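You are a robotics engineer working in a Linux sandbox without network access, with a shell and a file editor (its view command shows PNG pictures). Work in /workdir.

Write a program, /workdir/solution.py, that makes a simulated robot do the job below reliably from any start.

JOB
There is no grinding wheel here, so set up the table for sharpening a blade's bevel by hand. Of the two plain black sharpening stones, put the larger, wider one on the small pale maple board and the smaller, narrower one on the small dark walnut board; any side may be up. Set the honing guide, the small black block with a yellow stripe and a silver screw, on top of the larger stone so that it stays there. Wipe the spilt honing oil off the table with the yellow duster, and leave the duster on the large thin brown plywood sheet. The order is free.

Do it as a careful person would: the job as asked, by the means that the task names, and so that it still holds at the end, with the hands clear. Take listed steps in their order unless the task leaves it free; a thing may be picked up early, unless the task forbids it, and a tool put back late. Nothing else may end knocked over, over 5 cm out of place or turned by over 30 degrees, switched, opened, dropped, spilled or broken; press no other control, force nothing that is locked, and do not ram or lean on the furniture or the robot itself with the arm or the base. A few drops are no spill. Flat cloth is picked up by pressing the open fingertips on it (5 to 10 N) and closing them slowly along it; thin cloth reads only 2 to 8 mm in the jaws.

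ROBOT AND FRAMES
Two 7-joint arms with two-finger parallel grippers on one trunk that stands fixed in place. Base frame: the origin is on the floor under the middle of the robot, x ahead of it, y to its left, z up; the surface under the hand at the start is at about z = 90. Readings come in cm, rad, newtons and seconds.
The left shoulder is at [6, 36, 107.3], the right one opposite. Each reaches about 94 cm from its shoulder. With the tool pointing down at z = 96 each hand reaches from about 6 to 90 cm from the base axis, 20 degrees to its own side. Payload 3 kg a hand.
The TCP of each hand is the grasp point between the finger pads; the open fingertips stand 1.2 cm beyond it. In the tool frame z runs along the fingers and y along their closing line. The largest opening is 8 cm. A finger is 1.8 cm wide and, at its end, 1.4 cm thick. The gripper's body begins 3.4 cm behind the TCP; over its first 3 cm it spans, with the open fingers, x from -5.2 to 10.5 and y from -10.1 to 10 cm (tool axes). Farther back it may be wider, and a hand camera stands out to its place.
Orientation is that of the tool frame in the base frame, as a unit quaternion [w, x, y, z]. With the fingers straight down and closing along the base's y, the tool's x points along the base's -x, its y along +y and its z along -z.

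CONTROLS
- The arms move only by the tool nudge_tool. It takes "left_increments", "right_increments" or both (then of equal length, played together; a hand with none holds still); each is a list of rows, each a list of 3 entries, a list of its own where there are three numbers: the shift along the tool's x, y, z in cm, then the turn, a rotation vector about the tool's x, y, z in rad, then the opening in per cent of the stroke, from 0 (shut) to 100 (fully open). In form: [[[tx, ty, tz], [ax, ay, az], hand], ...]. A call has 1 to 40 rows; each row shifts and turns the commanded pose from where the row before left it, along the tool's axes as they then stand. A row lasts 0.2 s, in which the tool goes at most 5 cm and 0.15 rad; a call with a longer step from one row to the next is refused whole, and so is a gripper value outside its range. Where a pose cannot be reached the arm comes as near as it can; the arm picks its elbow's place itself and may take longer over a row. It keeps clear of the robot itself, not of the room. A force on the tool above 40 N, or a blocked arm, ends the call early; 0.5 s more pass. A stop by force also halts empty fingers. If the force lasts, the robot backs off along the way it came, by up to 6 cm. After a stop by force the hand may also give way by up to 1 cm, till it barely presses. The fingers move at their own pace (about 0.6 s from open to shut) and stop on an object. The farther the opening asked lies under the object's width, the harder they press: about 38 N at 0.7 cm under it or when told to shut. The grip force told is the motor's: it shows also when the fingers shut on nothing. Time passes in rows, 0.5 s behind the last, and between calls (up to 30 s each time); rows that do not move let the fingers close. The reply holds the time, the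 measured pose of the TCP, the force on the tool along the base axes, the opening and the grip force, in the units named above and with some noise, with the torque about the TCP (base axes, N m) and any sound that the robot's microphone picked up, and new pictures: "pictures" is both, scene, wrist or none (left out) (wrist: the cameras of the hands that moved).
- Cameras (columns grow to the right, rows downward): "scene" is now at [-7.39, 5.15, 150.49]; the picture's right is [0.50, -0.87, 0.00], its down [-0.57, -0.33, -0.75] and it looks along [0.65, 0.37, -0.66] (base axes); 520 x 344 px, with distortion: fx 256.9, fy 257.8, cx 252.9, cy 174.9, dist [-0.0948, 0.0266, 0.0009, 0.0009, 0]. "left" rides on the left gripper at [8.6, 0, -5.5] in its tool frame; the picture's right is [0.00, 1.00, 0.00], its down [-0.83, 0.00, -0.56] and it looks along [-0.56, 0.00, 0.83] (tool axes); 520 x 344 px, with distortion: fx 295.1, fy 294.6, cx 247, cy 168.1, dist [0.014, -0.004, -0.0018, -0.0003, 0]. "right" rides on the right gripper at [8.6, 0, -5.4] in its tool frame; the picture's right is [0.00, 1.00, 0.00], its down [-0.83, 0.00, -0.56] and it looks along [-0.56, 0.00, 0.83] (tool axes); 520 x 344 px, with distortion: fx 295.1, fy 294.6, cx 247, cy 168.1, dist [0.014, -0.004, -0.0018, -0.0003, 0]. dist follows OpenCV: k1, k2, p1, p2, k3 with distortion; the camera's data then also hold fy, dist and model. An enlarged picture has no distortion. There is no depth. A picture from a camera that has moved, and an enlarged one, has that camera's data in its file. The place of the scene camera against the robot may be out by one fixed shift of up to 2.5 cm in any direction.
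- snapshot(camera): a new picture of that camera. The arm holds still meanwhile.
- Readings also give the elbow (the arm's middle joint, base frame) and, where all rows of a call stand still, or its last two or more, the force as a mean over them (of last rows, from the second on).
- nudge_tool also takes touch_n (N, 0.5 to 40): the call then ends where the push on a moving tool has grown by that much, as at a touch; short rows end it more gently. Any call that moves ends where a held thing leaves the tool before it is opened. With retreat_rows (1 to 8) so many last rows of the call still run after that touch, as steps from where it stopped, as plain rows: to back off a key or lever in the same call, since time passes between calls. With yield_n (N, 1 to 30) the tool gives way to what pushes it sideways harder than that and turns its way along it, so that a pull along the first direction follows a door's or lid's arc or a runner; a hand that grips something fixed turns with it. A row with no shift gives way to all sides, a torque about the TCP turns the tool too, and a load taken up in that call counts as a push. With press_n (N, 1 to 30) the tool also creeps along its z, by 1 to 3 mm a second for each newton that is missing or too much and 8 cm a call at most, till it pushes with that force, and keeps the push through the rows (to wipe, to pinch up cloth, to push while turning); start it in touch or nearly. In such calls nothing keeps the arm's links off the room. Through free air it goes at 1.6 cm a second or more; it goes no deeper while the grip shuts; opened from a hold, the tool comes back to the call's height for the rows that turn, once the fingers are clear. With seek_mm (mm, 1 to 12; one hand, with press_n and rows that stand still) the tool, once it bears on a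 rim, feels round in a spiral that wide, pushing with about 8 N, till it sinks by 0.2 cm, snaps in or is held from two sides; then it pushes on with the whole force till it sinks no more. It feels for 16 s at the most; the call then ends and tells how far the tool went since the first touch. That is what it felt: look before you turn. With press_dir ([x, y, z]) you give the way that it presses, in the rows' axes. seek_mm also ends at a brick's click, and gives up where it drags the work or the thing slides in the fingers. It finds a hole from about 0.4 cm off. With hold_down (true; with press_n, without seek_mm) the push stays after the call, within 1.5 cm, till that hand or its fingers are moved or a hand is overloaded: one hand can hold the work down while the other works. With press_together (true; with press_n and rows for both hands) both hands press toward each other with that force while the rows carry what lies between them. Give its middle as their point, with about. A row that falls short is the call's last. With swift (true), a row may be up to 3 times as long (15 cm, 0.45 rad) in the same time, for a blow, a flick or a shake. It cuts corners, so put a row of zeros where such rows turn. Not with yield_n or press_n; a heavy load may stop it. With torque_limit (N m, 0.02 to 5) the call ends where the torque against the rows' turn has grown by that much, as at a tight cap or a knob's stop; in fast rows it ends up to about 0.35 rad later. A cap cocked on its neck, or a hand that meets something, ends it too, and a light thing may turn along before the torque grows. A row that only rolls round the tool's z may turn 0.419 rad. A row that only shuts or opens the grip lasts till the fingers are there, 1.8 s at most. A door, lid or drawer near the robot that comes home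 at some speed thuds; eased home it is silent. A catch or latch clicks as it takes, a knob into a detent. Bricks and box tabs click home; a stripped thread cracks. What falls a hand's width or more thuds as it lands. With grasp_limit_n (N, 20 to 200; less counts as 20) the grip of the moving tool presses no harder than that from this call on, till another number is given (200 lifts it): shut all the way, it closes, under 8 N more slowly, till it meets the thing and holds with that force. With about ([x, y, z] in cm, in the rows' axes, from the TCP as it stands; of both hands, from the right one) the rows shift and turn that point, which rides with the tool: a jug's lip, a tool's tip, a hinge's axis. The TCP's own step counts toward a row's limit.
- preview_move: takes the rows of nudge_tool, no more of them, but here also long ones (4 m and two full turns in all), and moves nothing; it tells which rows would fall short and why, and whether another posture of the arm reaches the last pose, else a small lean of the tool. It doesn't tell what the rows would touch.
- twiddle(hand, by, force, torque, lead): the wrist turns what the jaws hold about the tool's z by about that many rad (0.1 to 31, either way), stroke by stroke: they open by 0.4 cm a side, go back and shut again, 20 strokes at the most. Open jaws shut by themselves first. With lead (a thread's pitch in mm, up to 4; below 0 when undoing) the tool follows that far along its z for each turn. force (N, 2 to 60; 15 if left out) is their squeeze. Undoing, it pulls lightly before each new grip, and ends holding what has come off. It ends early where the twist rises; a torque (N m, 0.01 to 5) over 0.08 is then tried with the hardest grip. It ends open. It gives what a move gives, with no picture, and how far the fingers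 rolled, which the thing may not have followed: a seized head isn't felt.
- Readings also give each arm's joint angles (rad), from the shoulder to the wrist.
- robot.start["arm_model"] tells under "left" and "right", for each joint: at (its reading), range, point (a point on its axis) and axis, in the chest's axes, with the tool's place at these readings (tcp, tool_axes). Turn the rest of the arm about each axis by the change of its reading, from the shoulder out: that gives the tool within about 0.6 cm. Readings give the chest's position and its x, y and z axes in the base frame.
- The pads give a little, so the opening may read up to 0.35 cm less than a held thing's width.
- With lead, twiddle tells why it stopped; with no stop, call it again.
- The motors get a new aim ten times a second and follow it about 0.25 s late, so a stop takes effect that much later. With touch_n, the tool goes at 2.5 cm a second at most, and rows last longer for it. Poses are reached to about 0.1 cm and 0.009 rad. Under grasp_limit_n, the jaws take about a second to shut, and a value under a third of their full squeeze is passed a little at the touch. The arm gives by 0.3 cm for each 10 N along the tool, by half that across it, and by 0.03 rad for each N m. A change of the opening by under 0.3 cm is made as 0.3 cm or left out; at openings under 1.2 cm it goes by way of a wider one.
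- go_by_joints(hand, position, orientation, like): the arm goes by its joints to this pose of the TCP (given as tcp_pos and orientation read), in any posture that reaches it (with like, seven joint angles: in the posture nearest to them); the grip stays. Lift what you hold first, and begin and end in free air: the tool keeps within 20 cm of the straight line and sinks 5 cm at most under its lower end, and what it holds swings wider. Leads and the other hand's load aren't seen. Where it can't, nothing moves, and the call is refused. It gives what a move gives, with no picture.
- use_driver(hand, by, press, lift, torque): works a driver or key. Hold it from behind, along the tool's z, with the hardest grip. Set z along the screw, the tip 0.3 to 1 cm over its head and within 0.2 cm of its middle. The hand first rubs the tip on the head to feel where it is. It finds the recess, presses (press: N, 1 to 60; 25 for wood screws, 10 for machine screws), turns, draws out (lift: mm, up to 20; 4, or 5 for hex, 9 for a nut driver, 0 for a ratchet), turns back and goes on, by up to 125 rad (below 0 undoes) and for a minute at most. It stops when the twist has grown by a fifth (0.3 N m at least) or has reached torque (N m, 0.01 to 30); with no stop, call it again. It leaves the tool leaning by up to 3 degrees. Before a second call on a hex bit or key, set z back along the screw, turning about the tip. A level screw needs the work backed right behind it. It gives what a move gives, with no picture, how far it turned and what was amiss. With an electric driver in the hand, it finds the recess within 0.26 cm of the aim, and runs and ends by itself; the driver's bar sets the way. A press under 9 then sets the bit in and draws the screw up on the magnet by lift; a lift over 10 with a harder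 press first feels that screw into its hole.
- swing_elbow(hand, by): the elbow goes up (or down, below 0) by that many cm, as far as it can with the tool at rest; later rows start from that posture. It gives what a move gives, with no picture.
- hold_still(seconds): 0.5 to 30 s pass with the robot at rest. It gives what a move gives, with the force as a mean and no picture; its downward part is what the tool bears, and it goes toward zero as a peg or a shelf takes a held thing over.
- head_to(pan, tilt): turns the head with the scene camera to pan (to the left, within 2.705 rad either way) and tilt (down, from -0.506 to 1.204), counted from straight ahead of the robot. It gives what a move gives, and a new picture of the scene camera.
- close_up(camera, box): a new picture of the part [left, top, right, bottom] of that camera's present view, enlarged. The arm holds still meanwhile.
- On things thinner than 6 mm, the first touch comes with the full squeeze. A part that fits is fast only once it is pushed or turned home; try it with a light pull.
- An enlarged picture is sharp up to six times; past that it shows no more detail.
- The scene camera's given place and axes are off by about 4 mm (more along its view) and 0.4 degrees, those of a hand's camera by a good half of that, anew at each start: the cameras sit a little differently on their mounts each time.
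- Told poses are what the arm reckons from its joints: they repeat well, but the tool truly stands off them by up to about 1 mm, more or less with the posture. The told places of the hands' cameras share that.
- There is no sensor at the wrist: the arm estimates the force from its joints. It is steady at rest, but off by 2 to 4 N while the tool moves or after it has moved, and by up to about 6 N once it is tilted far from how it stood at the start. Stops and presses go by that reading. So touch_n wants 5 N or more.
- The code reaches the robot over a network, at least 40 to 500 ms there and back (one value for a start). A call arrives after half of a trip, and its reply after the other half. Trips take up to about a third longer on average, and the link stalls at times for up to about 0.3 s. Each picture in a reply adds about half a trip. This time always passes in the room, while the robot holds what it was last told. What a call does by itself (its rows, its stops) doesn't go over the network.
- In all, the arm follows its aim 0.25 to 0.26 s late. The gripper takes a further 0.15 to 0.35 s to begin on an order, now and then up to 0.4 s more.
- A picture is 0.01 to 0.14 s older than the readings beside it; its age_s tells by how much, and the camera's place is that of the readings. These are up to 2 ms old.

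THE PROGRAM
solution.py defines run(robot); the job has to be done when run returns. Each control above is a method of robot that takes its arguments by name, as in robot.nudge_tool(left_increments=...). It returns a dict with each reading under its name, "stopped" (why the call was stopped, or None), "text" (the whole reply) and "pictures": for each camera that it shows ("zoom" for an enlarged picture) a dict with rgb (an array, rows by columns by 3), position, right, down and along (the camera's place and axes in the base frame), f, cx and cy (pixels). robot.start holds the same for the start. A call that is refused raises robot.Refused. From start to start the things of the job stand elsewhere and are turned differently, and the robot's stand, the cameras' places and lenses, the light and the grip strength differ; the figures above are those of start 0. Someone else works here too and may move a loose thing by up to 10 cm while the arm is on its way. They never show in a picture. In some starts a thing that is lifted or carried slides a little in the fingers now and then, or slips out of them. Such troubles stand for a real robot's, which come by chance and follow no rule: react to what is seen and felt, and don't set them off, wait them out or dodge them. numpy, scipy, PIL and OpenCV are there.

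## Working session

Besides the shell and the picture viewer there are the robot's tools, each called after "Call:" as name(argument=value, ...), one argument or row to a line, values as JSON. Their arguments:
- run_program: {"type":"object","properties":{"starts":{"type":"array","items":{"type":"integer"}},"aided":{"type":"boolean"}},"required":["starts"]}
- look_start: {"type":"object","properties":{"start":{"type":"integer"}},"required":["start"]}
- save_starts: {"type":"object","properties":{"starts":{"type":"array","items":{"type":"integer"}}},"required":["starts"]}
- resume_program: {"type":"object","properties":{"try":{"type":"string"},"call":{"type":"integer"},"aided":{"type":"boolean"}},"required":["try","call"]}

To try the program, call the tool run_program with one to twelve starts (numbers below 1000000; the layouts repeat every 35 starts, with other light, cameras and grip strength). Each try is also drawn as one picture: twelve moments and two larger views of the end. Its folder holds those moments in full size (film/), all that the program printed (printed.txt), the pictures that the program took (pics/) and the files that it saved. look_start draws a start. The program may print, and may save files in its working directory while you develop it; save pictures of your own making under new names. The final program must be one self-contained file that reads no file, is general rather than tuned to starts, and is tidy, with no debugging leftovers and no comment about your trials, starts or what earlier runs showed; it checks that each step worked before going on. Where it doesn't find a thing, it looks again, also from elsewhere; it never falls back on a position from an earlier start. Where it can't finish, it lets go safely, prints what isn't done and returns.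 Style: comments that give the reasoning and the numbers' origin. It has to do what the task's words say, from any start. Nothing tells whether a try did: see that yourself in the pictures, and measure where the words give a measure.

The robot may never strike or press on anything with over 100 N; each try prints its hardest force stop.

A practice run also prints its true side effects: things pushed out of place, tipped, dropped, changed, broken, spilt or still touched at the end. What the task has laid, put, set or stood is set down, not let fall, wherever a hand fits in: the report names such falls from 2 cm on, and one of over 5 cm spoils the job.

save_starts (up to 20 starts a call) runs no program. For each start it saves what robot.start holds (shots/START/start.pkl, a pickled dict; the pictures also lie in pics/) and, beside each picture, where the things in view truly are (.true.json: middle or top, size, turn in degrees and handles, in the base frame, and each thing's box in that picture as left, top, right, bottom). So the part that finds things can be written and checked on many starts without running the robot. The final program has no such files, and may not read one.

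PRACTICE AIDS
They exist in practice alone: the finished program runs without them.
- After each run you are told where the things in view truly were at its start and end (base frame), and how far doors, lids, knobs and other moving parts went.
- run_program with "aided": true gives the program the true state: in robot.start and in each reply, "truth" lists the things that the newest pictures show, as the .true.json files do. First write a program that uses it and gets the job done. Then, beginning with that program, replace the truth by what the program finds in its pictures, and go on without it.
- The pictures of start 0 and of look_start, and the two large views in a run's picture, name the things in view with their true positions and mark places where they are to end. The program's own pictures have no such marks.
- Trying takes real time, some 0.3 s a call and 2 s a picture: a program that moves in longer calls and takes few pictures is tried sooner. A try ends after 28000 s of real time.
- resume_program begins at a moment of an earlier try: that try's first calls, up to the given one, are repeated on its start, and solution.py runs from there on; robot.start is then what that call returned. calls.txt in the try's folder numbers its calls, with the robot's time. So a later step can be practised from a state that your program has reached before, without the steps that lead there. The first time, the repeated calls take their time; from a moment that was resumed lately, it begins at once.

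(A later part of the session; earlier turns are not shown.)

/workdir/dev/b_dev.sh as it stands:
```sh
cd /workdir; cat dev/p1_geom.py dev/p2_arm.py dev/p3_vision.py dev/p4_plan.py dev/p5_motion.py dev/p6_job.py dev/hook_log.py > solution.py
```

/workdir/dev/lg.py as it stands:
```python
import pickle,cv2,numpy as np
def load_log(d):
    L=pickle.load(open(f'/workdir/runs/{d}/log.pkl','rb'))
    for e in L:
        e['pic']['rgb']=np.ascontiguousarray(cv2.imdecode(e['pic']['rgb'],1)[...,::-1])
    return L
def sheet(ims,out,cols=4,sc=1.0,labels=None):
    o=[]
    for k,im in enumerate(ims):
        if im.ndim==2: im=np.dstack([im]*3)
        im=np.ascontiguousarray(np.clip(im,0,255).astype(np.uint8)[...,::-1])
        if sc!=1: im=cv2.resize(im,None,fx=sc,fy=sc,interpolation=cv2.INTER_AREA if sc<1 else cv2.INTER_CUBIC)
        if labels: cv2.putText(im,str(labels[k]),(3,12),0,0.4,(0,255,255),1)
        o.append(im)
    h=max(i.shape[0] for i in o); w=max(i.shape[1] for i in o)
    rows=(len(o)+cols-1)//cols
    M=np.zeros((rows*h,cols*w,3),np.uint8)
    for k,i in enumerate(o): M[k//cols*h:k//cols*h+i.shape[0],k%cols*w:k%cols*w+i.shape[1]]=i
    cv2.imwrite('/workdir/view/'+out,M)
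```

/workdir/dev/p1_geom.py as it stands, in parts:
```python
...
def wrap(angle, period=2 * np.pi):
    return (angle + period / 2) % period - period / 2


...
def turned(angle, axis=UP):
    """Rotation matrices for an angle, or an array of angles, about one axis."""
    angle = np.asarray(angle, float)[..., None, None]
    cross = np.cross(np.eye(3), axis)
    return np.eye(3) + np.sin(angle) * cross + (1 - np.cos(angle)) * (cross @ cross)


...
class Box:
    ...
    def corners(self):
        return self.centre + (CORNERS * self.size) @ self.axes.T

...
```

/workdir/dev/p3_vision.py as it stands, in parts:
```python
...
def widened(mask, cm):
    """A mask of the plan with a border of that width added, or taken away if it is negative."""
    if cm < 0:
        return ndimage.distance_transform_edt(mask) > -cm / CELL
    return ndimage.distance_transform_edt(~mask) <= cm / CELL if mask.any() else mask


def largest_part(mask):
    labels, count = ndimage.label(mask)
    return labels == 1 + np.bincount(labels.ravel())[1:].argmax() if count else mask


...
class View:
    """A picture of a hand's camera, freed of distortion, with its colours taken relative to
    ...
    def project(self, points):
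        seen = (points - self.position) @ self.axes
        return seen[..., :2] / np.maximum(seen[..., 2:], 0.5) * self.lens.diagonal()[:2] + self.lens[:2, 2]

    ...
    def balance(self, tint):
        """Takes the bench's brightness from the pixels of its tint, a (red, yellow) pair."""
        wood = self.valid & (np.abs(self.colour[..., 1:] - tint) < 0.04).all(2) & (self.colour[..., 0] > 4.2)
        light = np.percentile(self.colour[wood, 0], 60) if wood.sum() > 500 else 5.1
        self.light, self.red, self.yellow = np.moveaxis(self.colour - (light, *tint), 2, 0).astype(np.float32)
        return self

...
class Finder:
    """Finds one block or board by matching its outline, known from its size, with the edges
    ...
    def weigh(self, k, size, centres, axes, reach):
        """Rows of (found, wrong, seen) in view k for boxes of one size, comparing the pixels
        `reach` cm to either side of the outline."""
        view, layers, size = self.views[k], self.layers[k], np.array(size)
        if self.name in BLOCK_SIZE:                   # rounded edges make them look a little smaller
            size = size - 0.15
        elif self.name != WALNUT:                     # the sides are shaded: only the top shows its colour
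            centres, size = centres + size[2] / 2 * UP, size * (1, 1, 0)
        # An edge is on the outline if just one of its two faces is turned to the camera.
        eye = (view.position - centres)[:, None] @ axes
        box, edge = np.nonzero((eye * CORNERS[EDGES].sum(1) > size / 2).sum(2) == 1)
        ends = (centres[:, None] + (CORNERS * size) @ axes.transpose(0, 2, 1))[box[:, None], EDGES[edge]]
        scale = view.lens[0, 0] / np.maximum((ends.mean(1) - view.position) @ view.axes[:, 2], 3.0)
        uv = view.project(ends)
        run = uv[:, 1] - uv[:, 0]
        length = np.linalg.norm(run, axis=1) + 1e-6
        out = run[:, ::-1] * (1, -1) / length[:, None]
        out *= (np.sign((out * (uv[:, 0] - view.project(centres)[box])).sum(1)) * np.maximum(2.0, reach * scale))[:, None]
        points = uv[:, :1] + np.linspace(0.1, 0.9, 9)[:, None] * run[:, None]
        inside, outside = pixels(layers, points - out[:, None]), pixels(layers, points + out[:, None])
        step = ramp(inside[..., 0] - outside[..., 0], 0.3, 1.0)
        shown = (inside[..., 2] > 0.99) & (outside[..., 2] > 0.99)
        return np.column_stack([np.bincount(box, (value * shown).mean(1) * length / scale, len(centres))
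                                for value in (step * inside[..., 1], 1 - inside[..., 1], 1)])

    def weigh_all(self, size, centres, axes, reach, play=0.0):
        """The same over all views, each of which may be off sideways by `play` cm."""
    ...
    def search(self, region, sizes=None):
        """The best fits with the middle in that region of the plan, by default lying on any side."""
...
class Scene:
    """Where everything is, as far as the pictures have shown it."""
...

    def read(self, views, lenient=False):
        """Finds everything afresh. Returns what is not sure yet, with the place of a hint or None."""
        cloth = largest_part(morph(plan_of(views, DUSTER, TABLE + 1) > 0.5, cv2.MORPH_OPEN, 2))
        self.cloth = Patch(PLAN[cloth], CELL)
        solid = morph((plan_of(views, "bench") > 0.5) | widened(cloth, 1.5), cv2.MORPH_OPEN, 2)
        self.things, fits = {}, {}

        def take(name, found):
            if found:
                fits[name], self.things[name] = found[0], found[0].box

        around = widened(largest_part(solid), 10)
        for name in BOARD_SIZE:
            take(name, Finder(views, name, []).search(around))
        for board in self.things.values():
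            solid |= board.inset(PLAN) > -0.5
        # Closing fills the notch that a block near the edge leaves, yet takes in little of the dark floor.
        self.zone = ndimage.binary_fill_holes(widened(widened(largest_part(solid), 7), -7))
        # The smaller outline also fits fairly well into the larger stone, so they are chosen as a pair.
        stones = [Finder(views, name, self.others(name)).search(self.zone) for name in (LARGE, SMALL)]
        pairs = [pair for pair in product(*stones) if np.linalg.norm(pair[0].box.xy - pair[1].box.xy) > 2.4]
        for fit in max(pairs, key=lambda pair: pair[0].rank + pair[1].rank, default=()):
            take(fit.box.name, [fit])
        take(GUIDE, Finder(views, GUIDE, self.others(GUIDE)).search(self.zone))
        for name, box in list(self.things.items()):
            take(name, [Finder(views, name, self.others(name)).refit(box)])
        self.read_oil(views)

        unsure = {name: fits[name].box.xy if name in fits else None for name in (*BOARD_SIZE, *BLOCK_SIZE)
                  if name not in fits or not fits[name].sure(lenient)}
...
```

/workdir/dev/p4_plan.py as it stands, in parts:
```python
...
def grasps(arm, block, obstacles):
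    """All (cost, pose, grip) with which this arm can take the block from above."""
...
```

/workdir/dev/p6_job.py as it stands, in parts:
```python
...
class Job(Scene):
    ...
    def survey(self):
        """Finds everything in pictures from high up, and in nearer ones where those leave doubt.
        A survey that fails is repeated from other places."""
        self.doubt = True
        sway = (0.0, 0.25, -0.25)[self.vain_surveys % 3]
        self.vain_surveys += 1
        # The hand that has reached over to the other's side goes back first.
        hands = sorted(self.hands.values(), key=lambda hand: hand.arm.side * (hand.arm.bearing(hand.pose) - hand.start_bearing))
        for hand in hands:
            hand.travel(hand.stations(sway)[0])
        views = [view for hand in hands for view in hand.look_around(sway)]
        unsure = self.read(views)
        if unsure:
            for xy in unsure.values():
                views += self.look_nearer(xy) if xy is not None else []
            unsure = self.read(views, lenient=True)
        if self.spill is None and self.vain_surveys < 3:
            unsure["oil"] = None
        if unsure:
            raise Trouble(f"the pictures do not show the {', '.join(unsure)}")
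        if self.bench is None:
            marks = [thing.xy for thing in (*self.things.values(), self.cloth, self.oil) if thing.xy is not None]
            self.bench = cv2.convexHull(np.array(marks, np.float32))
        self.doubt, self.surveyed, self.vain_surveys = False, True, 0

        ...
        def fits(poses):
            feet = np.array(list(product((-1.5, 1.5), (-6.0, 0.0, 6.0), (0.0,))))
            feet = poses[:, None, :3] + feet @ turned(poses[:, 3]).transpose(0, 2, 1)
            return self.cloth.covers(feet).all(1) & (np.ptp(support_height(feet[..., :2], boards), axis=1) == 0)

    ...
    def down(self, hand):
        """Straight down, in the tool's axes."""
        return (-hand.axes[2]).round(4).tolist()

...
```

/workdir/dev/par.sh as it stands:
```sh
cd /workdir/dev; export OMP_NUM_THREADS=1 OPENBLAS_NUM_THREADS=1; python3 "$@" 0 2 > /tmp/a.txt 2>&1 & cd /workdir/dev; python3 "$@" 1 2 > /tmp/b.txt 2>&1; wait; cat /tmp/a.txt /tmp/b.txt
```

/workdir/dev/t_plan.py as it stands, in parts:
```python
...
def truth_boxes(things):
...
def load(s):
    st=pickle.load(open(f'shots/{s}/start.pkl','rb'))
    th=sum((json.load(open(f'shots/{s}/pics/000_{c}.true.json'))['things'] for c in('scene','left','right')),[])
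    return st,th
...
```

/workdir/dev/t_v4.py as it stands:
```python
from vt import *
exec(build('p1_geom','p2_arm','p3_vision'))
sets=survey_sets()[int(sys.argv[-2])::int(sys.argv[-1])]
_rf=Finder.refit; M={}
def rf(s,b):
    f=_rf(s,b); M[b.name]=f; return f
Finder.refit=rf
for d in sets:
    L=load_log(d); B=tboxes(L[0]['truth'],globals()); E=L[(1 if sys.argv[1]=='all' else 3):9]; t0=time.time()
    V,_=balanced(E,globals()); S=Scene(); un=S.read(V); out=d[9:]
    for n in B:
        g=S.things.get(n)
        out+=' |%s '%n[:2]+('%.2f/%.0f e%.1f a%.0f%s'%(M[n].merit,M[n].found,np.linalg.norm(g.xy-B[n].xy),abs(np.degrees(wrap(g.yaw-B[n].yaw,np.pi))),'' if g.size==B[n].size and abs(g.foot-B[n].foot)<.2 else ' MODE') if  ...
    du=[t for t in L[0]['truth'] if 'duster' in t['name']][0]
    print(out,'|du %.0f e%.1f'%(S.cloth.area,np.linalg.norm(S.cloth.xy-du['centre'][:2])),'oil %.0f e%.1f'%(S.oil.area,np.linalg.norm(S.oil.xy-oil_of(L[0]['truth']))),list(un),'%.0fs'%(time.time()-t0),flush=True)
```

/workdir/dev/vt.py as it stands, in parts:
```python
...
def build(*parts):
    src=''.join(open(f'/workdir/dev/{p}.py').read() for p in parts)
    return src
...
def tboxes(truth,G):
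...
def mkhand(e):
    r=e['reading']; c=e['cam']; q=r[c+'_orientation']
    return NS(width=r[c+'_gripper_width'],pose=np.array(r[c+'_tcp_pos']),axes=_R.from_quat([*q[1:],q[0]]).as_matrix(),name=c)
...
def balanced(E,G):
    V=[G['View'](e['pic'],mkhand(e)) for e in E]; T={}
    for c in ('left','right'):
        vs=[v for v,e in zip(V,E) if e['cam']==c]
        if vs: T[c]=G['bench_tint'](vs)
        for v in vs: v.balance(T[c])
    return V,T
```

Call:
resume_program(
  try="007_start4",
  call=96,
)

```text
start 4: the program ran to its end; ended at 209 s after 16 calls; force stops 0; side effects: marking gauge is still touched; picture: runs/008_start4/film.png
truly, at the start (base frame, cm): sharpening stone middle [33.5, 51.4, 95.4], turned 59.0 degrees; figured maple sample middle [49.0, 43.0, 90.9], turned -90.0 degrees; sharpening stone middle [42.6, 34.7, 95.2], turned 9.0 degrees; walnut cover plate middle [49.9, 62.7, 90.6], turned 157.0 degrees; honing guide middle [22.5, 17.1, 92.2], turned -113.0 degrees; yellow duster middle [42.1, 80.3, 90.5], its own corners [[28.8, 89.3, 90.6], [33.3, 68.2, 90.5], [54.1, 71.3, 90.5], [52.0, 92.0, 90.6]], 93% lying open; thin plywood offcut middle [43.0, 16.7, 90.3], turned -91.0 degrees
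truly, at the end (base frame, cm): sharpening stone middle [48.7, 42.8, 97.2], turned 59.0 degrees; figured maple sample middle [49.0, 43.0, 90.9], turned -90.0 degrees; sharpening stone middle [49.9, 63.0, 96.4], turned 8.0 degrees; walnut cover plate middle [49.9, 62.7, 90.6], turned 157.0 degrees; honing guide middle [23.5, 18.9, 96.1], turned -119.0 degrees; yellow duster middle [42.0, 18.0, 92.7], its own corners [[45.5, 19.4, 90.8], [38.4, 12.3, 90.9], [37.6, 18.0, 90.9], [47.1, 23.1, 91.0]], 26% lying open; thin plywood offcut middle [43.0, 16.7, 90.3], turned -91.0 degrees
truly, parts that move: bevel locking knob turns from 0 (shut) to 120 (open) degrees: 0 at the start, 0 to 0 on the way, 0 at the end; bevel tongue turns from 0 (shut) to 175 (open) degrees: 9 at the start, 9 to 9 on the way, 9 at the end
aches the last pose from here; it does with the tool turned by [-0.07, 0.244, 0.0] rad about th
(2, 0, 0) every row is in reach
(0, -2, 0) every row is in reach
(0, 2, 0) right hand would fall short: row 1 (row 1: the arm would meet the other arm; short by 2.0 cm and 0.0 rad; no clear posture reaches the last pose from here; it does with the tool turned by [0.122, 0.227, 0.0] rad about th
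(0, 0, -1.5) every row is in reach
(10, 0, 0) every row is in reach
[23.62, 19.14, 95.71] [12.51, -22.1, 136.1] None ['right hand out of reach, approached as far as the arm can: row 1 (row 1: the arm would meet the other arm; short by 2.0 cm and 0.0 rad)', "right joints allow a turn about the tool's z of: [0.0, -4.363]"]
[23.62, 19.14, 95.71] [12.51, -22.1, 136.1] None ['right hand out of reach, approached as far as the arm can: row 1 (row 1: the arm would meet the other arm; short by 2.0 cm and 0.0 rad)', "right joints allow a turn about the tool's z of: [0.0, -4.363]"]
[23.62, 19.14, 95.71] [12.51, -22.1, 136.1] None ['right hand out of reach, approached as far as the arm can: row 1 (row 1: the arm would meet the other arm; short by 2.0 cm and 0.0 rad)', "right joints allow a turn about the tool's z of: [0.0, -4.363]"]
[23.62, 19.14, 95.71] [12.51, -22.1, 136.1] None ['right hand out of reach, approached as far as the arm can: row 1 (row 1: the arm would meet the other arm; short by 2.0 cm and 0.0 rad)', "right joints allow a turn about the tool's z of: [0.0, -4.363]"]
[23.62, 19.14, 95.71] [12.51, -22.1, 136.1] None ['right hand out of reach, approached as far as the arm can: row 1 (row 1: the arm would meet the other arm; short by 3.0 cm and 0.0 rad)', "right joints allow a turn about the tool's z of: [0.0, -4.363]"]
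[23.62, 19.14, 95.71] [12.51, -22.1, 136.1] None ['right hand out of reach, approached as far as the arm can: row 1 (row 1: the arm would meet the other arm; short by 1.4 cm and 0.0 rad)', "right joints allow a turn about the tool's z of: [0.0, -4.363]"]
[23.62, 19.14, 95.71] [12.51, -22.1, 136.1] None ['right hand out of reach, approached as far as the arm can: row 1 (row 1: the arm would meet the other arm; short by 1.4 cm and 0.0 rad)', "right joints allow a turn about the tool's z of: [0.0, -4.363]"]
[23.62, 19.14, 95.71] [12.51, -22.1, 136.1] None ['right hand out of reach, approached as far as the arm can: row 1 (row 1: the arm would meet the other arm; short by 1.4 cm and 0.0 rad)', "right joints allow a turn about the tool's z of: [0.0, -4.363]"]
```

```bash
cd /workdir
cd runs; for s in 2 16 54; do echo == $s; n=$(grep -n 'held thing left' 007_start$s/trace.txt | head -1 | cut -d: -f1); sed -n "$((n-3)),$((n))p" 007_start$s/trace.txt | cut -c1-200; sed -n "$n,\$p" 007_start$s/trace.txt | grep "## read" | head -1 | cut -c1-420; done; echo; sed -n '/held thing left/,$p' 007_start2/trace.txt | grep "##\|!!\|jaws" | cut -c1-150 | sed -n 4,40p
```

```text
== 2
## look sm(45.3 2.0 90.0 y64 h10.5)[e-0.1 0.0 z0.0 a-1 t0]  
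58 t127 w429 l nudge jaws<pick_up<move_block p[45.15, 2.06, 98.14] F[0.8, -0.5, 0.0] w3.41 el[11.2, 31.3, 139.2] q4 2.431 
59 t128 w431 l nudge pick_up<move_block<bring_home p[45.05, 2.1, 99.99] F[0.4, 0.0, -1.6] w3.41 el[10.2, 32.11, 139.51] q4 2.423 
60 t130 w434 l nudge carry<set_down<move_block p[48.12, 2.6, 104.67] F[-0.9, -0.1, -0.1] w0.0 el[10.09, 32.61, 139.5] q4 2.3 stopped in row 4 (left hand): the held thing left the tool; the commanded p
## read 6 ma(72.2 -4.4 90.0 y-46 h1.8)[e0.1 -0.2 z0.0 a-1 t0] wa(81.3 8.3 90.0 y-76 h1.2)[e0.0 -0.2 z0.0 a1 t0] pl(52.5 -17.9 90.0 y48 h0.6)[e0.1 0.3 z0.0 a-0 t0] la(57.2 14.4 90.0 y66 h10.8)[e0.1 -0.0 z0.0 a2 t0] sm(45.7 1.9 90.0 y65 h10.5)[e0.2 -0.0 z0.0 a4 t0] ho(61.0 2.1 90.0 y-57 h3.0)[e0.2 -0.2 z0.0 a0 t0] cloth 145 [ 50.61453744 -17.29955947] oil 0.0 unsure []
== 16
## look sm(83.3 -5.4 91.2 y0 h10.5)[e-0.1 0.4 z0.0 a-9 t0]  
218 t514 w789 r nudge jaws<pick_up<move_block p[82.67, -5.69, 99.22] F[0.6, -1.8, 1.5] w2.62 el[32.29, -25.5, 123.6] q4 1.203 
219 t516 w790 r nudge pick_up<move_block<clear_away p[82.68, -5.67, 101.36] F[0.3, 0.0, 0.2] w2.59 el[31.8, -25.19, 124.1] q4 1.182 
220 t520 w796 r nudge carry<set_down<move_block p[61.68, -14.58, 102.07] F[-0.6, 0.8, 4.8] w0.0 el[15.5, -32.3, 138.31] q4 2.267 stopped in row 14 (right hand): the held thing left the tool; the comma
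## read 6 ma(72.1 -25.5 90.0 y-45 h1.8)[e-0.0 0.0 z0.0 a0 t0] wa(82.6 -6.4 90.0 y-50 h1.2)[e-0.3 -0.2 z0.0 a0 t0] pl(50.5 -40.5 90.0 y40 h0.6)[e-0.1 0.2 z0.0 a-0 t0] la(72.1 -25.7 91.8 y48 h10.8)[e-0.1 -0.1 z0.0 a-13 t0] sm(62.3 -14.5 90.0 y-1 h10.5)[e0.1 -0.3 z0.0 a2 t0] ho(72.0 -25.7 102.6 y56 h3.0)[e-0.1 0.0 z0.0 a-5 t0] cloth 471 [92.80353381  5.51151886] oil 30.5 unsure []
== 54
## look sm(61.5 -14.1 90.0 y42 h10.5)[e0.1 -0.1 z0.0 a19 t0]  
187 t450 w719 r nudge jaws<pick_up<move_block p[60.81, -14.12, 98.23] F[-0.6, -1.7, 1.6] w2.6 el[16.91, -31.61, 137.79] q4 2.311 
188 t451 w721 r nudge pick_up<move_block<bring_home p[60.77, -14.1, 100.06] F[-2.0, -1.5, -2.2] w2.6 el[15.9, -32.0, 138.19] q4 2.307 
189 t454 w725 r nudge carry<set_down<move_block p[74.7, -5.27, 101.98] F[-1.4, -0.9, 0.8] w0.0 el[26.49, -27.09, 131.1] q4 1.625 stopped in row 10 (right hand): the held thing left the tool; the comma
## read 6 ma(72.2 -25.4 90.0 y-44 h1.8)[e0.1 0.1 z0.0 a1 t0] wa(83.4 -5.7 90.0 y-54 h1.2)[e-0.4 -0.1 z0.0 a0 t0] pl(49.1 -44.0 90.0 y43 h0.6)[e-0.2 0.1 z0.0 a1 t0] la(72.1 -25.0 91.8 y41 h10.8)[e0.1 0.2 z0.0 a-4 t0] sm(69.6 -6.0 90.0 y30 h10.5)[e-0.0 0.1 z0.0 a8 t0] ho(71.7 -24.8 102.6 y38 h3.0)[e-0.2 0.4 z0.0 a-8 t0] cloth 467 [92.83002056  5.86812886] oil 29.8 unsure []

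## read 6 ma(72.2 -4.4 90.0 y-46 h1.8)[e0.1 -0.2 z0.0 a-1 t0] wa(81.3 8.3 90.0 y-76 h1.2)[e0.0 -0.2 z0.0 a1 t0] pl(52.5 -17.9 90.0 y48 h0.6)[e0.1 0.3 
## look sm(45.3 1.9 90.0 y62 h10.5)[e-0.2 -0.0 z0.0 a1 t0]  
## look sm(45.5 1.8 90.0 y63 h10.5)[e-0.0 -0.1 z0.0 a2 t0]  
## look sm(45.4 2.0 90.0 y59 h10.5)[e-0.1 0.1 z0.0 a-2 t0]  
84 t174 w488 l nudge jaws<pick_up<move_block p[45.2, 1.98, 98.16] F[-1.1, -0.9, -0.4] w3.41 el[11.29, 31.4, 139.2] q4 2.433 
## look wa(81.4 8.3 90.0 y-76 h1.2)[e0.1 -0.2 z0.0 a1 t0] HELD sm(81.3 8.3 93.3 y75 h10.5)[e-0.0 0.0 z0.1 a1 t0] 
90 t188 w506 l nudge jaws<let_go<set_down p[81.21, 8.39, 99.4] F[-1.8, -2.0, -1.9] w4.1 el[32.2, 25.01, 123.41] q4 1.131 
91 t190 w507 l nudge jaws<let_go<set_down p[81.21, 8.39, 99.39] F[-1.8, -2.1, -2.0] w6.01 el[32.2, 25.01, 123.41] q4 1.131 
## look sm(81.4 8.3 91.2 y72 h10.5)[e-0.1 0.0 z0.0 a-2 t0]  
## look la(56.8 14.3 90.0 y63 h10.8)[e-0.3 -0.1 z0.0 a-1 t0]  
## look la(56.9 14.4 90.0 y63 h10.8)[e-0.2 0.0 z0.0 a-1 t0]  
## look la(56.7 14.5 90.0 y68 h10.8)[e-0.4 0.1 z0.0 a4 t0]  
102 t214 w531 r nudge jaws<pick_up<move_block p[56.83, 14.44, 98.44] F[-0.6, 1.0, 2.0] w4.62 el[23.79, -18.9, 128.69] q4 1.428 
## look ma(71.8 -4.0 90.0 y-46 h1.8)[e-0.3 0.2 z0.0 a-1 t0] HELD la(72.2 -4.5 93.8 y60 h10.8)[e-0.2 0.1 z0.1 a-0 t0] 
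108 t226 w547 r nudge jaws<let_go<set_down p[71.79, -4.04, 100.25] F[-0.9, 1.1, 0.5] w5.3 el[28.9, -24.51, 127.5] q4 1.306 
109 t228 w548 r nudge jaws<let_go<set_down p[71.79, -4.04, 100.25] F[-0.9, 0.8, 0.4] w7.22 el[28.9, -24.51, 127.5] q4 1.306 
## look la(71.7 -4.0 91.8 y56 h10.8)[e-0.3 0.1 z0.0 a-3 t0]  
## look ho(61.2 2.2 90.0 y-57 h3.0)[e0.4 -0.1 z0.0 a0 t0]  
## look ho(61.0 2.2 90.0 y-58 h3.0)[e0.2 -0.1 z0.0 a-1 t0]  
## look ho(61.0 2.1 90.0 y-58 h3.0)[e0.2 -0.2 z0.0 a-1 t0]  
119 t247 w567 r nudge jaws<pick_up<move_block p[61.01, 2.17, 91.87] F[0.0, -0.1, 0.1] w2.6 el[25.09, -22.91, 130.3] q4 1.716 
## look la(72.1 -3.8 91.8 y53 h10.8)[e0.1 0.3 z0.0 a-6 t0] HELD ho(67.6 -1.2 104.7 y56 h3.0)[e0.1 0.1 z-0.0 a-0 t0] 
125 t262 w587 r nudge jaws<let_go<set_down p[72.05, -3.85, 104.52] F[-0.3, -0.1, 1.1] w3.3 el[29.79, -26.71, 127.59] q4 1.208 
126 t264 w588 r nudge jaws<let_go<set_down p[72.05, -3.85, 104.52] F[-0.3, 0.0, 1.0] w6.8 el[29.79, -26.71, 127.59] q4 1.208 
## look ho(72.7 -2.7 102.6 y50 h3.0)[e0.8 1.3 z0.0 a-4 t0]  
## read 6 ma(72.3 -4.3 90.0 y-45 h1.8)[e0.2 -0.1 z0.0 a-0 t0] wa(81.4 8.3 90.0 y-75 h1.2)[e0.1 -0.2 z0.0 a2 t0] pl(52.5 -18.0 90.0 y48 h0.6)[e0.1 0.2 
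## look ho(33.8 -16.0 90.0 y-44 h3.0)[e-38.1 -12.0 z-12.6 a-8 t0]  
## look ho(33.8 -16.2 90.0 y-46 h3.0)[e-38.1 -12.2 z-12.6 a-10 t0]  
## look ho(33.4 -16.3 90.0 y-43 h3.0)[e-38.5 -12.3 z-12.6 a-7 t0]  
151 t306 w632 l nudge jaws<pick_up<move_block p[33.75, -16.22, 91.86] F[1.2, 0.8, 0.1] w1.7 el[14.79, 20.5, 134.59] q4 2.056 
152 t308 w633 l nudge jaws<pick_up<move_block p[33.75, -16.22, 91.86] F[1.2, 0.9, 0.2] w6.8 el[14.79, 20.5, 134.59] q4 2.056 
!! pick_up the jaws found something other than the honing guide
!! move_block the jaws found something other than the honing guide
## read 6 ma(72.3 -4.3 90.0 y-44 h1.8)[e0.2 -0.1 z0.0 a1 t0] wa(81.3 8.7 90.0 y-75 h1.2)[e0.0 0.2 z0.0 a2 t0] pl(52.6 -17.9 90.0 y48 h0.6)[e0.2 0.3 z0
## read 8 ma(72.3 -4.4 90.0 y-46 h1.8)[e0.2 -0.2 z0.0 a-1 t0] wa(81.1 8.5 90.0 y-77 h1.2)[e-0.2 -0.0 z0.0 a0 t0] pl(52.5 -18.1 90.0 y49 h0.6)[e0.1 0.1
```

```bash
cd /workdir/runs; grep "duster\|pinch_up\|lift_cloth\|lower_cloth" 007_start54/trace.txt | cut -c1-140 | sed 's/<use_duster//; s/<duster_step//; s/ el\[.*//' | head -50; echo; grep -h HELD 007_*/trace.txt | sed 's/.*HELD//' | cut -c1-70 | sort | awk '{print $1,$6,$7,$8,$9,$10}' | sed 's/([0-9.]* h[0-9.]*)//' | awk '{printf "%s; ",$0}' | cut -c1-2500
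```

```text
340 t755 w1062 l go_by travel p[77.56, 14.2, 119.05] F[-1.5, -1.4, 0.0] w7.22
341 t757 w1064 l nudge jaws p[77.57, 14.23, 119.01] F[-1.7, -2.1, 0.1] w8.0
343 t759 w1066 l nudge use_duster p[83.19, 12.6, 105.78] F[-0.1, -2.2, -0.3] w8.0
345 t761 w1068 l nudge pinch_up p[89.2, 10.71, 94.8] F[-0.9, -1.5, 0.1] w8.0
346 t764 w1074 l nudge pinch_up p[89.28, 10.68, 91.91] F[-0.1, -0.9, 1.2] w8.0
347 t770 w1094 l nudge pinch_up p[89.3, 10.68, 91.86] F[-1.9, -0.3, 7.2] w0.73
348 t776 w1115 l nudge lift_cloth p[72.55, 15.69, 130.32] F[-1.9, -0.9, -1.5] w0.7
349 t778 w1122 l nudge lower_cloth p[56.89, 9.55, 130.56] F[-1.1, -0.2, -0.1] w0.7
350 t781 w1135 l nudge lower_cloth p[70.64, 2.52, 95.11] F[-0.1, 0.4, 1.4] w0.7
351 t783 w1144 l nudge lower_cloth p[70.73, 2.52, 93.94] F[-1.0, -1.0, 4.0] w0.7
352 t784 w1150 l nudge wipe p[70.69, 2.52, 93.84] F[-0.6, -0.9, 4.4] w0.7
353 t791 w1187 l nudge wipe p[69.87, -2.28, 93.37] F[-0.7, 2.1, 7.5] w0.71
354 t797 w1220 l nudge wipe p[67.83, 7.95, 93.32] F[-0.5, -3.1, 5.0] w0.71
355 t802 w1238 l nudge lift_cloth p[58.13, 12.32, 130.37] F[0.1, 0.3, 0.1] w0.7
356 t806 w1252 l nudge lower_cloth p[40.54, -28.02, 130.68] F[-1.6, -1.1, 0.7] w0.68
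357 t810 w1270 l nudge lower_cloth p[48.41, -42.84, 96.76] F[-1.5, -1.5, 1.4] w0.68
358 t813 w1287 l nudge lower_cloth p[48.31, -42.73, 94.46] F[-2.1, -1.6, 4.5] w0.68
359 t816 w1306 l nudge jaws p[48.37, -42.64, 94.24] F[-1.1, -1.8, 2.3] w4.95
360 t819 w1315 l nudge use_duster p[41.84, -31.09, 122.96] F[-0.6, -2.5, 0.7] w4.96

ho(52.4 0.1 z-0.0 a-1 t0] ; ho(60.1 0.1 z0.1 a0 t0] ; ho(61.8 -0.0 z0.1 a-1 t0] ; ho(62.4 0.2 z0.0 a-0 t0] ; ho(67.6 0.1 z-0.0 a-0 t0] ; ho(67.8 0.2 z-0.0 a-0 t0] ; ho(68.4 -0.1 z0.0 a-0 t1] ; ho(68.5 -0.1 z-0.0 a-1 t0] ; ho(68.6 0.0 z0.1 a1 t0] ; ho(69.1 0.1 z-0.0 a0 t0] ; la(36.2 0.1 z-0.1 a0 t0] ; la(49.2 0.3 z-0.0 a0 t1] ; la(56.9 -0.1 z0.2 a-1 t1] ; la(64.2 0.2 z0.1 a-1 t1] ; la(64.2 0.0 z0.1 a0 t0] ; la(66.1 0.1 z-0.0 a0 t0] ; la(69.1 -0.1 z0.1 a-0 t1] ; la(70.3 -0.1 z0.0 a0 t0] ; la(72.0 -0.2 z-0.0 a-0 t1] ; la(72.0 -0.1 z0.0 a1 t0] ; la(72.1 -0.1 z-0.0 a-2 t1] ; la(72.2 0.1 z0.1 a-0 t0] ; sm(49.7 -0.2 z0.0 a0 t1] ; sm(52.9 0.0 z-0.1 a1 t1] ; sm(59.9 -0.0 z0.1 a-1 t1] ; sm(61.1 0.1 z-0.0 a0 t0] ; sm(78.8 0.0 z0.2 a0 t1] ; sm(81.3 0.0 z0.1 a1 t0] ; sm(82.4 0.1 z-0.1 a0 t0] ; sm(82.6 0.1 z0.1 a0 t0] ; sm(82.8 0.0 z0.0 a0 t0] ; sm(83.0 -0.1 z0.1 a0 t0] ; sm(83.1 0.1 z0.0 a1 t0] ; sm(83.1 -0.0 z-0.0 a-0 t0] ; sm(83.2 0.1 z0.0 a0 t1] ; sm(83.3 0.1 z0.2 a0 t0] ; sm(83.3 -0.0 z1.6 a-0 t0] ; sm(83.5 -0.1 z0.1 a-0 t1] ; sm(83.6 -0.1 z0.1 a0 t0] ; sm(83.8 -0.1 z0.0 a-0 t0] ; sm(83.9 -0.1 z0.1 a0 t0] ; sm(84.0 0.0 z0.1 a0 t0] ; sm(84.0 -0.0 z0.1 a0 t1] ; sm(84.1 -0.1 z0.0 a-0 t0] ; sm(84.1 -0.0 z0.2 a0 t0] ; sm(84.1 -0.0 z0.1 a0 t0] ; sm(84.1 -0.0 z0.1 a0 t1] ; sm(84.1 -0.1 z0.1 a0 t0] ; sm(85.1 0.1 z0.0 a0 t0] ; sm(85.2 0.0 z0.1 a0 t0] ; sm(88.3 0.1 z-0.1 a0 t0] ; 
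```

```bash
cd /workdir/dev; cat > t_c5.py <<'E'
from vt import *
exec(build('p1_geom','p2_arm','p3_vision'))
L=load_log('007_start2'); V0,T=balanced(L[1:9],globals())
idx=[i for i,e in enumerate(L) if 125<=e['n']<=151]; print([(i,L[i]['n'],L[i]['tag']) for i in idx])
ims=[]
for i in idx:
    e=L[i]; v=View(e['pic'],mkhand(e)).balance(T[e['cam']])
    im=cv2.undistort(e['pic']['rgb'],v.lens,np.array(e['pic']['dist']))
    b=Box(GUIDE,BLOCK_SIZE[GUIDE],np.array([33.8,-16.1]),np.radians(-45),90)
    cv2.polylines(im,[cv2.convexHull(np.clip(v.project(b.corners()),-5000,5000).astype(np.int32))],True,(0,255,0),1); ims.append(im)
sheet(ims,'c5.png',4,0.7)
E
python3 t_c5.py
```

```text
[(40, 128, 'look_at<set_down<move_block'), (41, 134, 'look_around<survey'), (42, 136, 'look_around<survey'), (43, 138, 'look_around<survey'), (44, 139, 'look_around<survey'), (45, 141, 'look_around<survey'), (46, 143, 'look_around<survey'), (47, 146, 'look_at<pick_up<move_block'), (48, 148, 'look_at<pick_up<move_block'), (49, 150, 'look_at<pick_up<move_block')]
```

View /workdir/view/c5.png

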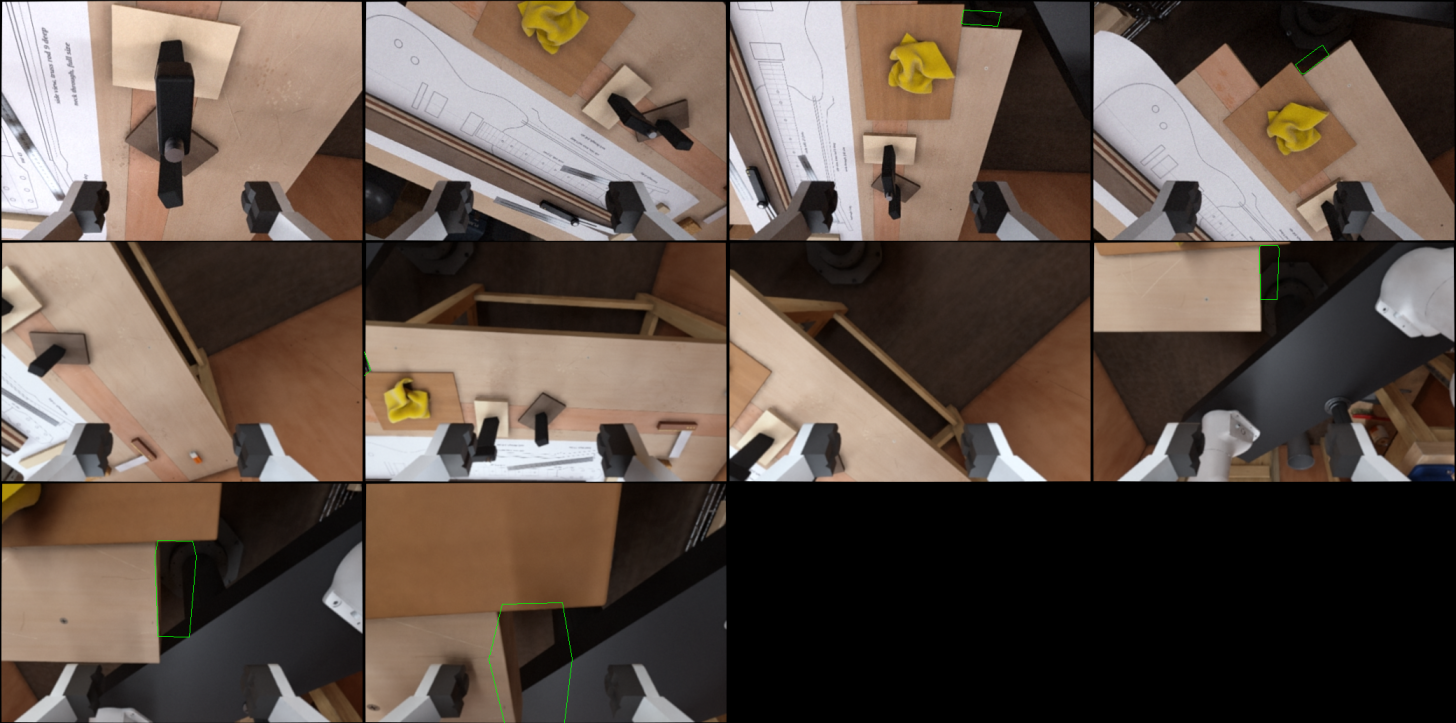

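```bash
cd /workdir/dev
python3 - <<'E'
s=open('p3_vision.py').read()
def rep(a,b):
    global s
    assert a in s,a
    s=s.replace(a,b)
rep('''        shown = (inside[..., 2] > 0.99) & (outside[..., 2] > 0.99)
''','''        shown = (inside[..., 2] > 0.99) & (outside[..., 2] > 0.99)
        wrong = 1 - inside[..., 1]
        if self.name in BLOCK_SIZE:                   # black that goes on outside is the floor, not a block
            wrong += 0.6 * inside[..., 1] * outside[..., 1] * (1 - step)
''')
rep("for value in (step * inside[..., 1], 1 - inside[..., 1], 1)])","for value in (step * inside[..., 1], wrong, 1)])")
rep('''        self.things, fits = {}, {}

        def take(name, found):
            if found:
                fits[name], self.things[name] = found[0], found[0].box

        around = widened(largest_part(solid), 10)
        for name in BOARD_SIZE:
            take(name, Finder(views, name, []).search(around))
''','''        self.things, fits = {}, {}

        def odds(fit):
            """Things are likelier to be where they were last seen."""
            last = self.last_seen.get(fit.box.name)
            return fit.rank + 0.12 * (last is not None and np.linalg.norm(fit.box.centre - last.centre) < 2.0)

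        def take(name, found):
            if found:
                fits[name] = max(found, key=odds)
                self.things[name] = fits[name].box

        around = widened(largest_part(solid), 10)
        for name in BOARD_SIZE:
            take(name, Finder(views, name, []).search(around))
''')
rep("key=lambda pair: pair[0].rank + pair[1].rank","key=lambda pair: odds(pair[0]) + odds(pair[1])")
rep("def read(self, views, lenient=False):","def read(self, views, before, lenient=False):")
rep("last = self.last_seen.get(fit.box.name)","last = before.get(fit.box.name)")
open('p3_vision.py','w').write(s)
s=open('p6_job.py').read()
rep("        unsure = self.read(views)\n","        before = self.things\n        unsure = self.read(views, before)\n")
rep("self.read(views, lenient=True)","self.read(views, before, lenient=True)")
open('p6_job.py','w').write(s)
E
sed -i 's/S.read(V)/S.read(V,{})/' t_v4.py
cat > t_v5.py <<'E'
"""all surveys of full runs, against truth; prior = none (argv[1]==0) or the logged things"""
from vt import *
exec(build('p1_geom','p2_arm','p3_vision'))
sets=sorted(os.path.basename(d) for d in glob.glob('/workdir/runs/'+sys.argv[1]))[int(sys.argv[-2])::int(sys.argv[-1])]
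_rf=Finder.refit; M={}
def rf(s,b):
    f=_rf(s,b); M[b.name]=f; return f
Finder.refit=rf
for d in sets:
    L=load_log(d); V0,T=balanced(L[1:9],globals()); S=Scene(); B=tboxes(L[0]['truth'],globals()); grp=[]; seen=set()
    for i,e in enumerate(L):
        B.update(tboxes(e['truth'],globals()))
        if 'look_around' not in e['tag']: continue
        grp.append(e)
        if len(grp)<6: continue
        key=tuple(np.round(np.concatenate([b.xy for b in B.values()])/2)); g,grp=grp,[]
        if key in seen or i<9: continue
        seen.add(key)
        V=[View(e['pic'],mkhand(e)).balance(T[e['cam']]) for e in g]
        un=S.read(V,{}); out=d[9:]+' %d'%i; bad=bool(un)
        for n in B:
            g=S.things.get(n); er=np.linalg.norm(g.centre-B[n].centre) if g else 99
            if er>.9 or n in un or M[n].merit<.6 or g.size!=B[n].size: out+=' |%s '%n[:2]+('%.2f/%.0f e%.1f a%.0f h%.1f'%(M[n].merit,M[n].found,er,abs(np.degrees(wrap(g.yaw-B[n].yaw,np.pi))),g.size[2]) if g else 'MISS')
        print(out,list(un),flush=True)
E
sh par.sh t_v5.py '007_*'; sh par.sh t_v4.py all | awk -F'|' '{print $1,$2,$4,$6,$NF}' | sed 's/du .*oil//' | awk '{printf "%s\n",$0}' | cut -c1-130
```

```text
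11 21 []
11 53 []
16 53 []
16 71 []
3 16 []
3 37 |ho 0.59/23 e0.4 a3 h3.0 ['honing guide']
5 21 []
5 37 []
7 16 []
7 40 |ho 0.85/37 e0.4 a88 h2.6 []
12 21 []
17 16 |ho 0.59/65 e0.3 a0 h3.0 []
17 37 []
2 16 []
2 46 |ho 0.67/16 e0.3 a12 h3.0 ['honing guide']
4 21 []
54 60 []
54 104 []
54 115 []
8 16 []
8 37 []
2  la 0.93/149 e0.2 a2  sm 0.85/91 e0.1 a4  ho 0.71/105 e0.3 a1   29 e1.9 [] 8s
4  la 0.82/28 e0.1 a3  sm 0.90/118 e0.3 a8  ho 0.62/34 e0.2 a0   30 e1.9 [] 7s
6  la 0.87/133 e0.1 a6  sm 0.94/127 e0.3 a4  ho 0.70/99 e0.0 a1   27 e1.6 [] 8s
8  la 0.92/129 e0.3 a3  sm 0.87/115 e0.2 a4  ho 0.80/83 e0.3 a0   30 e1.5 [] 7s
10  la 0.96/147 e0.2 a2  sm 0.95/131 e0.2 a0  ho 0.91/72 e0.3 a0   29 e2.1 [] 7s
14  la 0.95/158 e0.2 a3  sm 0.96/161 e0.3 a3  ho 0.87/121 e0.3 a0   27 e1.8 [] 7s
35  la 0.95/132 e0.2 a0  sm 0.87/45 e0.3 a6  ho 0.80/61 e0.5 a0   28 e1.8 [] 8s
39  la 0.83/29 e0.6 a1  sm 0.92/119 e0.3 a6  ho 0.61/34 e0.2 a1   31 e2.2 [] 8s
44  la 0.92/74 e0.3 a1  sm 0.94/127 e0.2 a2  ho 0.75/106 e0.1 a1   28 e1.7 [] 8s
47  la 0.95/119 e0.2 a3  sm 0.86/36 e0.1 a1  ho 0.71/61 e0.1 a2   30 e1.5 [] 7s
51  la 0.94/178 e0.2 a2  sm 0.93/144 e0.2 a6  ho 0.77/122 e0.1 a0   29 e1.7 [] 8s
53  la 0.85/86 e0.4 a1  sm 0.91/101 e0.5 a4  ho 0.81/93 e0.5 a1   31 e1.7 [] 7s
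3  la 0.95/137 e0.3 a2  sm 0.94/143 e0.2 a4  ho 0.81/92 e0.3 a1   28 e1.8 [] 8s
5  la 0.93/167 e0.1 a2  sm 0.85/116 e0.3 a1  ho 0.85/79 e0.3 a0   28 e1.7 [] 7s
7  la 0.95/130 e0.3 a1  sm 0.94/133 e0.3 a1  ho 0.88/105 e0.3 a1   30 e1.5 [] 8s
9  la 0.94/94 e0.1 a2  sm 0.92/123 e0.1 a6  ho 0.78/79 e0.3 a0   29 e1.4 [] 7s
11  la 0.75/73 e0.2 a8  sm 0.93/128 e0.1 a4  ho 0.58/48 e0.4 a1   28 e1.7 [] 7s
15  la 0.78/74 e0.2 a8  sm 0.86/133 e0.1 a1  ho 0.62/106 e0.1 a2   29 e1.8 [] 8s
36  la 0.94/153 e0.2 a2  sm 0.95/172 e0.2 a8  ho 0.66/133 e0.0 a0   29 e1.4 [] 7s
42  la 0.90/118 e0.2 a7  sm 0.94/121 e0.3 a1  ho 0.87/105 e0.1 a0   30 e2.0 [] 8s
45  la 0.95/134 e0.2 a1  sm 0.93/108 e0.3 a6  ho 0.87/80 e0.3 a2   28 e2.1 [] 7s
48  la 0.94/158 e0.2 a0  sm 0.93/124 e0.5 a4  ho 0.81/73 e0.4 a1   28 e1.5 [] 8s
52  la 0.95/152 e0.2 a1  sm 0.95/123 e0.2 a1  ho 0.62/67 e0.3 a0   29 e1.7 [] 8s
54  la 0.52/63 e0.3 a5  sm 0.73/125 e0.2 a1  ho 0.51/102 e0.1 a2   29 e1.5 ['larger stone'] 7s
```

```bash
cd /workdir; cat > dev/t_lay.py <<'E'
import sys; sys.path.insert(0,'dev')
from t_plan import *
for s in range(20):
    st,th=load(s); B=truth_boxes(th); du=[t for t in th if 'duster' in t['name']][0]; c=np.array(du['centre'][:2]); a=0 if c[1]>50 else -np.pi/4
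    R=turned(a)[:2,:2]
    print(s,'a%.0f'%np.degrees(a),c,' '.join('%s(%.0f %.0f y%.0f)'%(n[:2],*((B[n].xy-c)@R),np.degrees(wrap(B[n].yaw-a,np.pi))) for n in (LARGE,SMALL,GUIDE,MAPLE,WALNUT,PLYWOOD)),np.round(st['left_tcp_pos']),np.round(st['right_tcp_pos']))
E
python3 dev/t_lay.py
```

```text
0 a0 [57.2 70. ] la(-19 -33 y-88) sm(-19 -10 y-52) ho(-18 -60 y22) ma(7 -37 y0) wa(6 -22 y64) pl(5 -62 y-90) [ 34.  41. 123.] [ 49.   0. 122.]
1 a-45 [93.5 26.7] la(-17 -28 y-19) sm(-4 -15 y-10) ho(-11 -45 y76) ma(7 -37 y0) wa(8 -18 y-3) pl(5 -62 y-90) [ 49.  24. 118.] [ 53. -16. 119.]
2 a-45 [93.5 26.7] la(-17 -34 y-71) sm(-17 -51 y-70) ho(-6 -40 y-12) ma(7 -37 y0) wa(4 -21 y-32) pl(3 -61 y-87) [ 53.  33. 121.] [ 62. -20. 119.]
3 a-45 [93.6 27. ] la(-15 -46 y59) sm(-8 -37 y-70) ho(-14 -54 y-26) ma(1 -36 y-81) wa(6 -17 y-67) pl(4 -60 y88) [ 56.  37. 124.] [ 51. -15. 117.]
4 a0 [42.1 80.3] la(-9 -29 y59) sm(0 -46 y9) ho(-20 -63 y67) ma(7 -37 y0) wa(8 -18 y67) pl(1 -64 y-1) [ 39.  49. 124.] [ 48.   9. 122.]
5 a-45 [93.5 26.8] la(-3 -25 y-6) sm(-17 -46 y21) ho(-17 -64 y-48) ma(-3 -38 y38) wa(10 -17 y88) pl(5 -62 y-90) [ 42.  29. 118.] [ 63. -16. 121.]
6 a-45 [93.5 26.7] la(-6 -31 y49) sm(-4 -15 y-22) ho(-15 -42 y83) ma(7 -37 y0) wa(9 -17 y-81) pl(-1 -62 y-6) [ 49.  33. 125.] [ 64. -24. 121.]
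7 a0 [57.2 70. ] la(-14 -35 y-25) sm(-7 -37 y-73) ho(-14 -51 y6) ma(7 -39 y1) wa(4 -24 y-38) pl(5 -62 y-90) [ 42.  55. 118.] [ 48.   2. 123.]
8 a0 [52.2 70. ] la(-6 -35 y-54) sm(-19 -39 y-72) ho(-15 -59 y51) ma(5 -38 y-80) wa(8 -19 y-61) pl(5 -62 y-90) [ 34.  46. 119.] [ 48.   3. 118.]
9 a-45 [93.5 26.8] la(-12 -61 y-39) sm(-8 -44 y-5) ho(-20 -39 y-63) ma(7 -37 y0) wa(7 -22 y33) pl(5 -62 y-90) [ 65.  25. 118.] [ 60. -25. 117.]
10 a-45 [93.5 26.8] la(-10 -34 y39) sm(-8 -28 y-88) ho(-11 -62 y-47) ma(6 -35 y25) wa(7 -19 y-12) pl(5 -62 y-90) [ 58.  31. 122.] [ 61. -18. 125.]
11 a-45 [93.5 26.8] la(-17 -60 y11) sm(-19 -30 y-32) ho(-12 -67 y23) ma(0 -39 y21) wa(8 -19 y18) pl(5 -62 y-90) [ 51.  20. 126.] [ 56. -19. 117.]
12 a0 [42.2 80. ] la(4 -42 y-31) sm(-5 -18 y82) ho(-12 -65 y35) ma(-6 -35 y88) wa(11 -27 y83) pl(5 -62 y-90) [ 39.  46. 117.] [ 40.   7. 127.]
13 a-45 [93.5  5.5] la(-17 -25 y2) sm(-10 -39 y58) ho(-15 -52 y32) ma(4 -37 y28) wa(2 -21 y8) pl(5 -62 y-90) [ 65.  18. 119.] [ 56. -39. 122.]
14 a-45 [93.6 26.9] la(-12 -47 y-43) sm(-11 -31 y-62) ho(-17 -40 y-5) ma(8 -30 y-70) wa(8 -15 y-4) pl(4 -61 y-87) [ 48.  25. 117.] [ 47. -11. 127.]
15 a-45 [93.5 26.7] la(-17 -63 y61) sm(-19 -36 y-44) ho(-8 -41 y33) ma(7 -37 y0) wa(6 -19 y56) pl(1 -62 y-90) [ 50.  32. 119.] [ 58. -16. 117.]
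16 a-45 [93.5  5.5] la(-17 -30 y-78) sm(-4 -34 y-82) ho(-17 -47 y75) ma(7 -37 y0) wa(1 -16 y-5) pl(2 -63 y85) [ 47.  14. 122.] [ 60. -32. 119.]
17 a-45 [93.5 26.8] la(-6 -40 y20) sm(-11 -49 y66) ho(-18 -58 y-13) ma(9 -41 y-7) wa(2 -22 y-23) pl(5 -62 y-90) [ 55.  21. 117.] [ 55. -14. 127.]
18 a0 [47.2 75.2] la(-19 -60 y-45) sm(-19 -44 y-21) ho(-13 -39 y73) ma(11 -37 y-84) wa(1 -15 y2) pl(4 -64 y-90) [ 41.  52. 121.] [ 48.   9. 120.]
19 a-45 [93.7  5.7] la(-20 -63 y-53) sm(-19 -45 y-13) ho(-10 -40 y-30) ma(7 -37 y0) wa(1 -15 y-9) pl(4 -67 y87) [ 56.   3. 126.] [ 54. -36. 124.]
```

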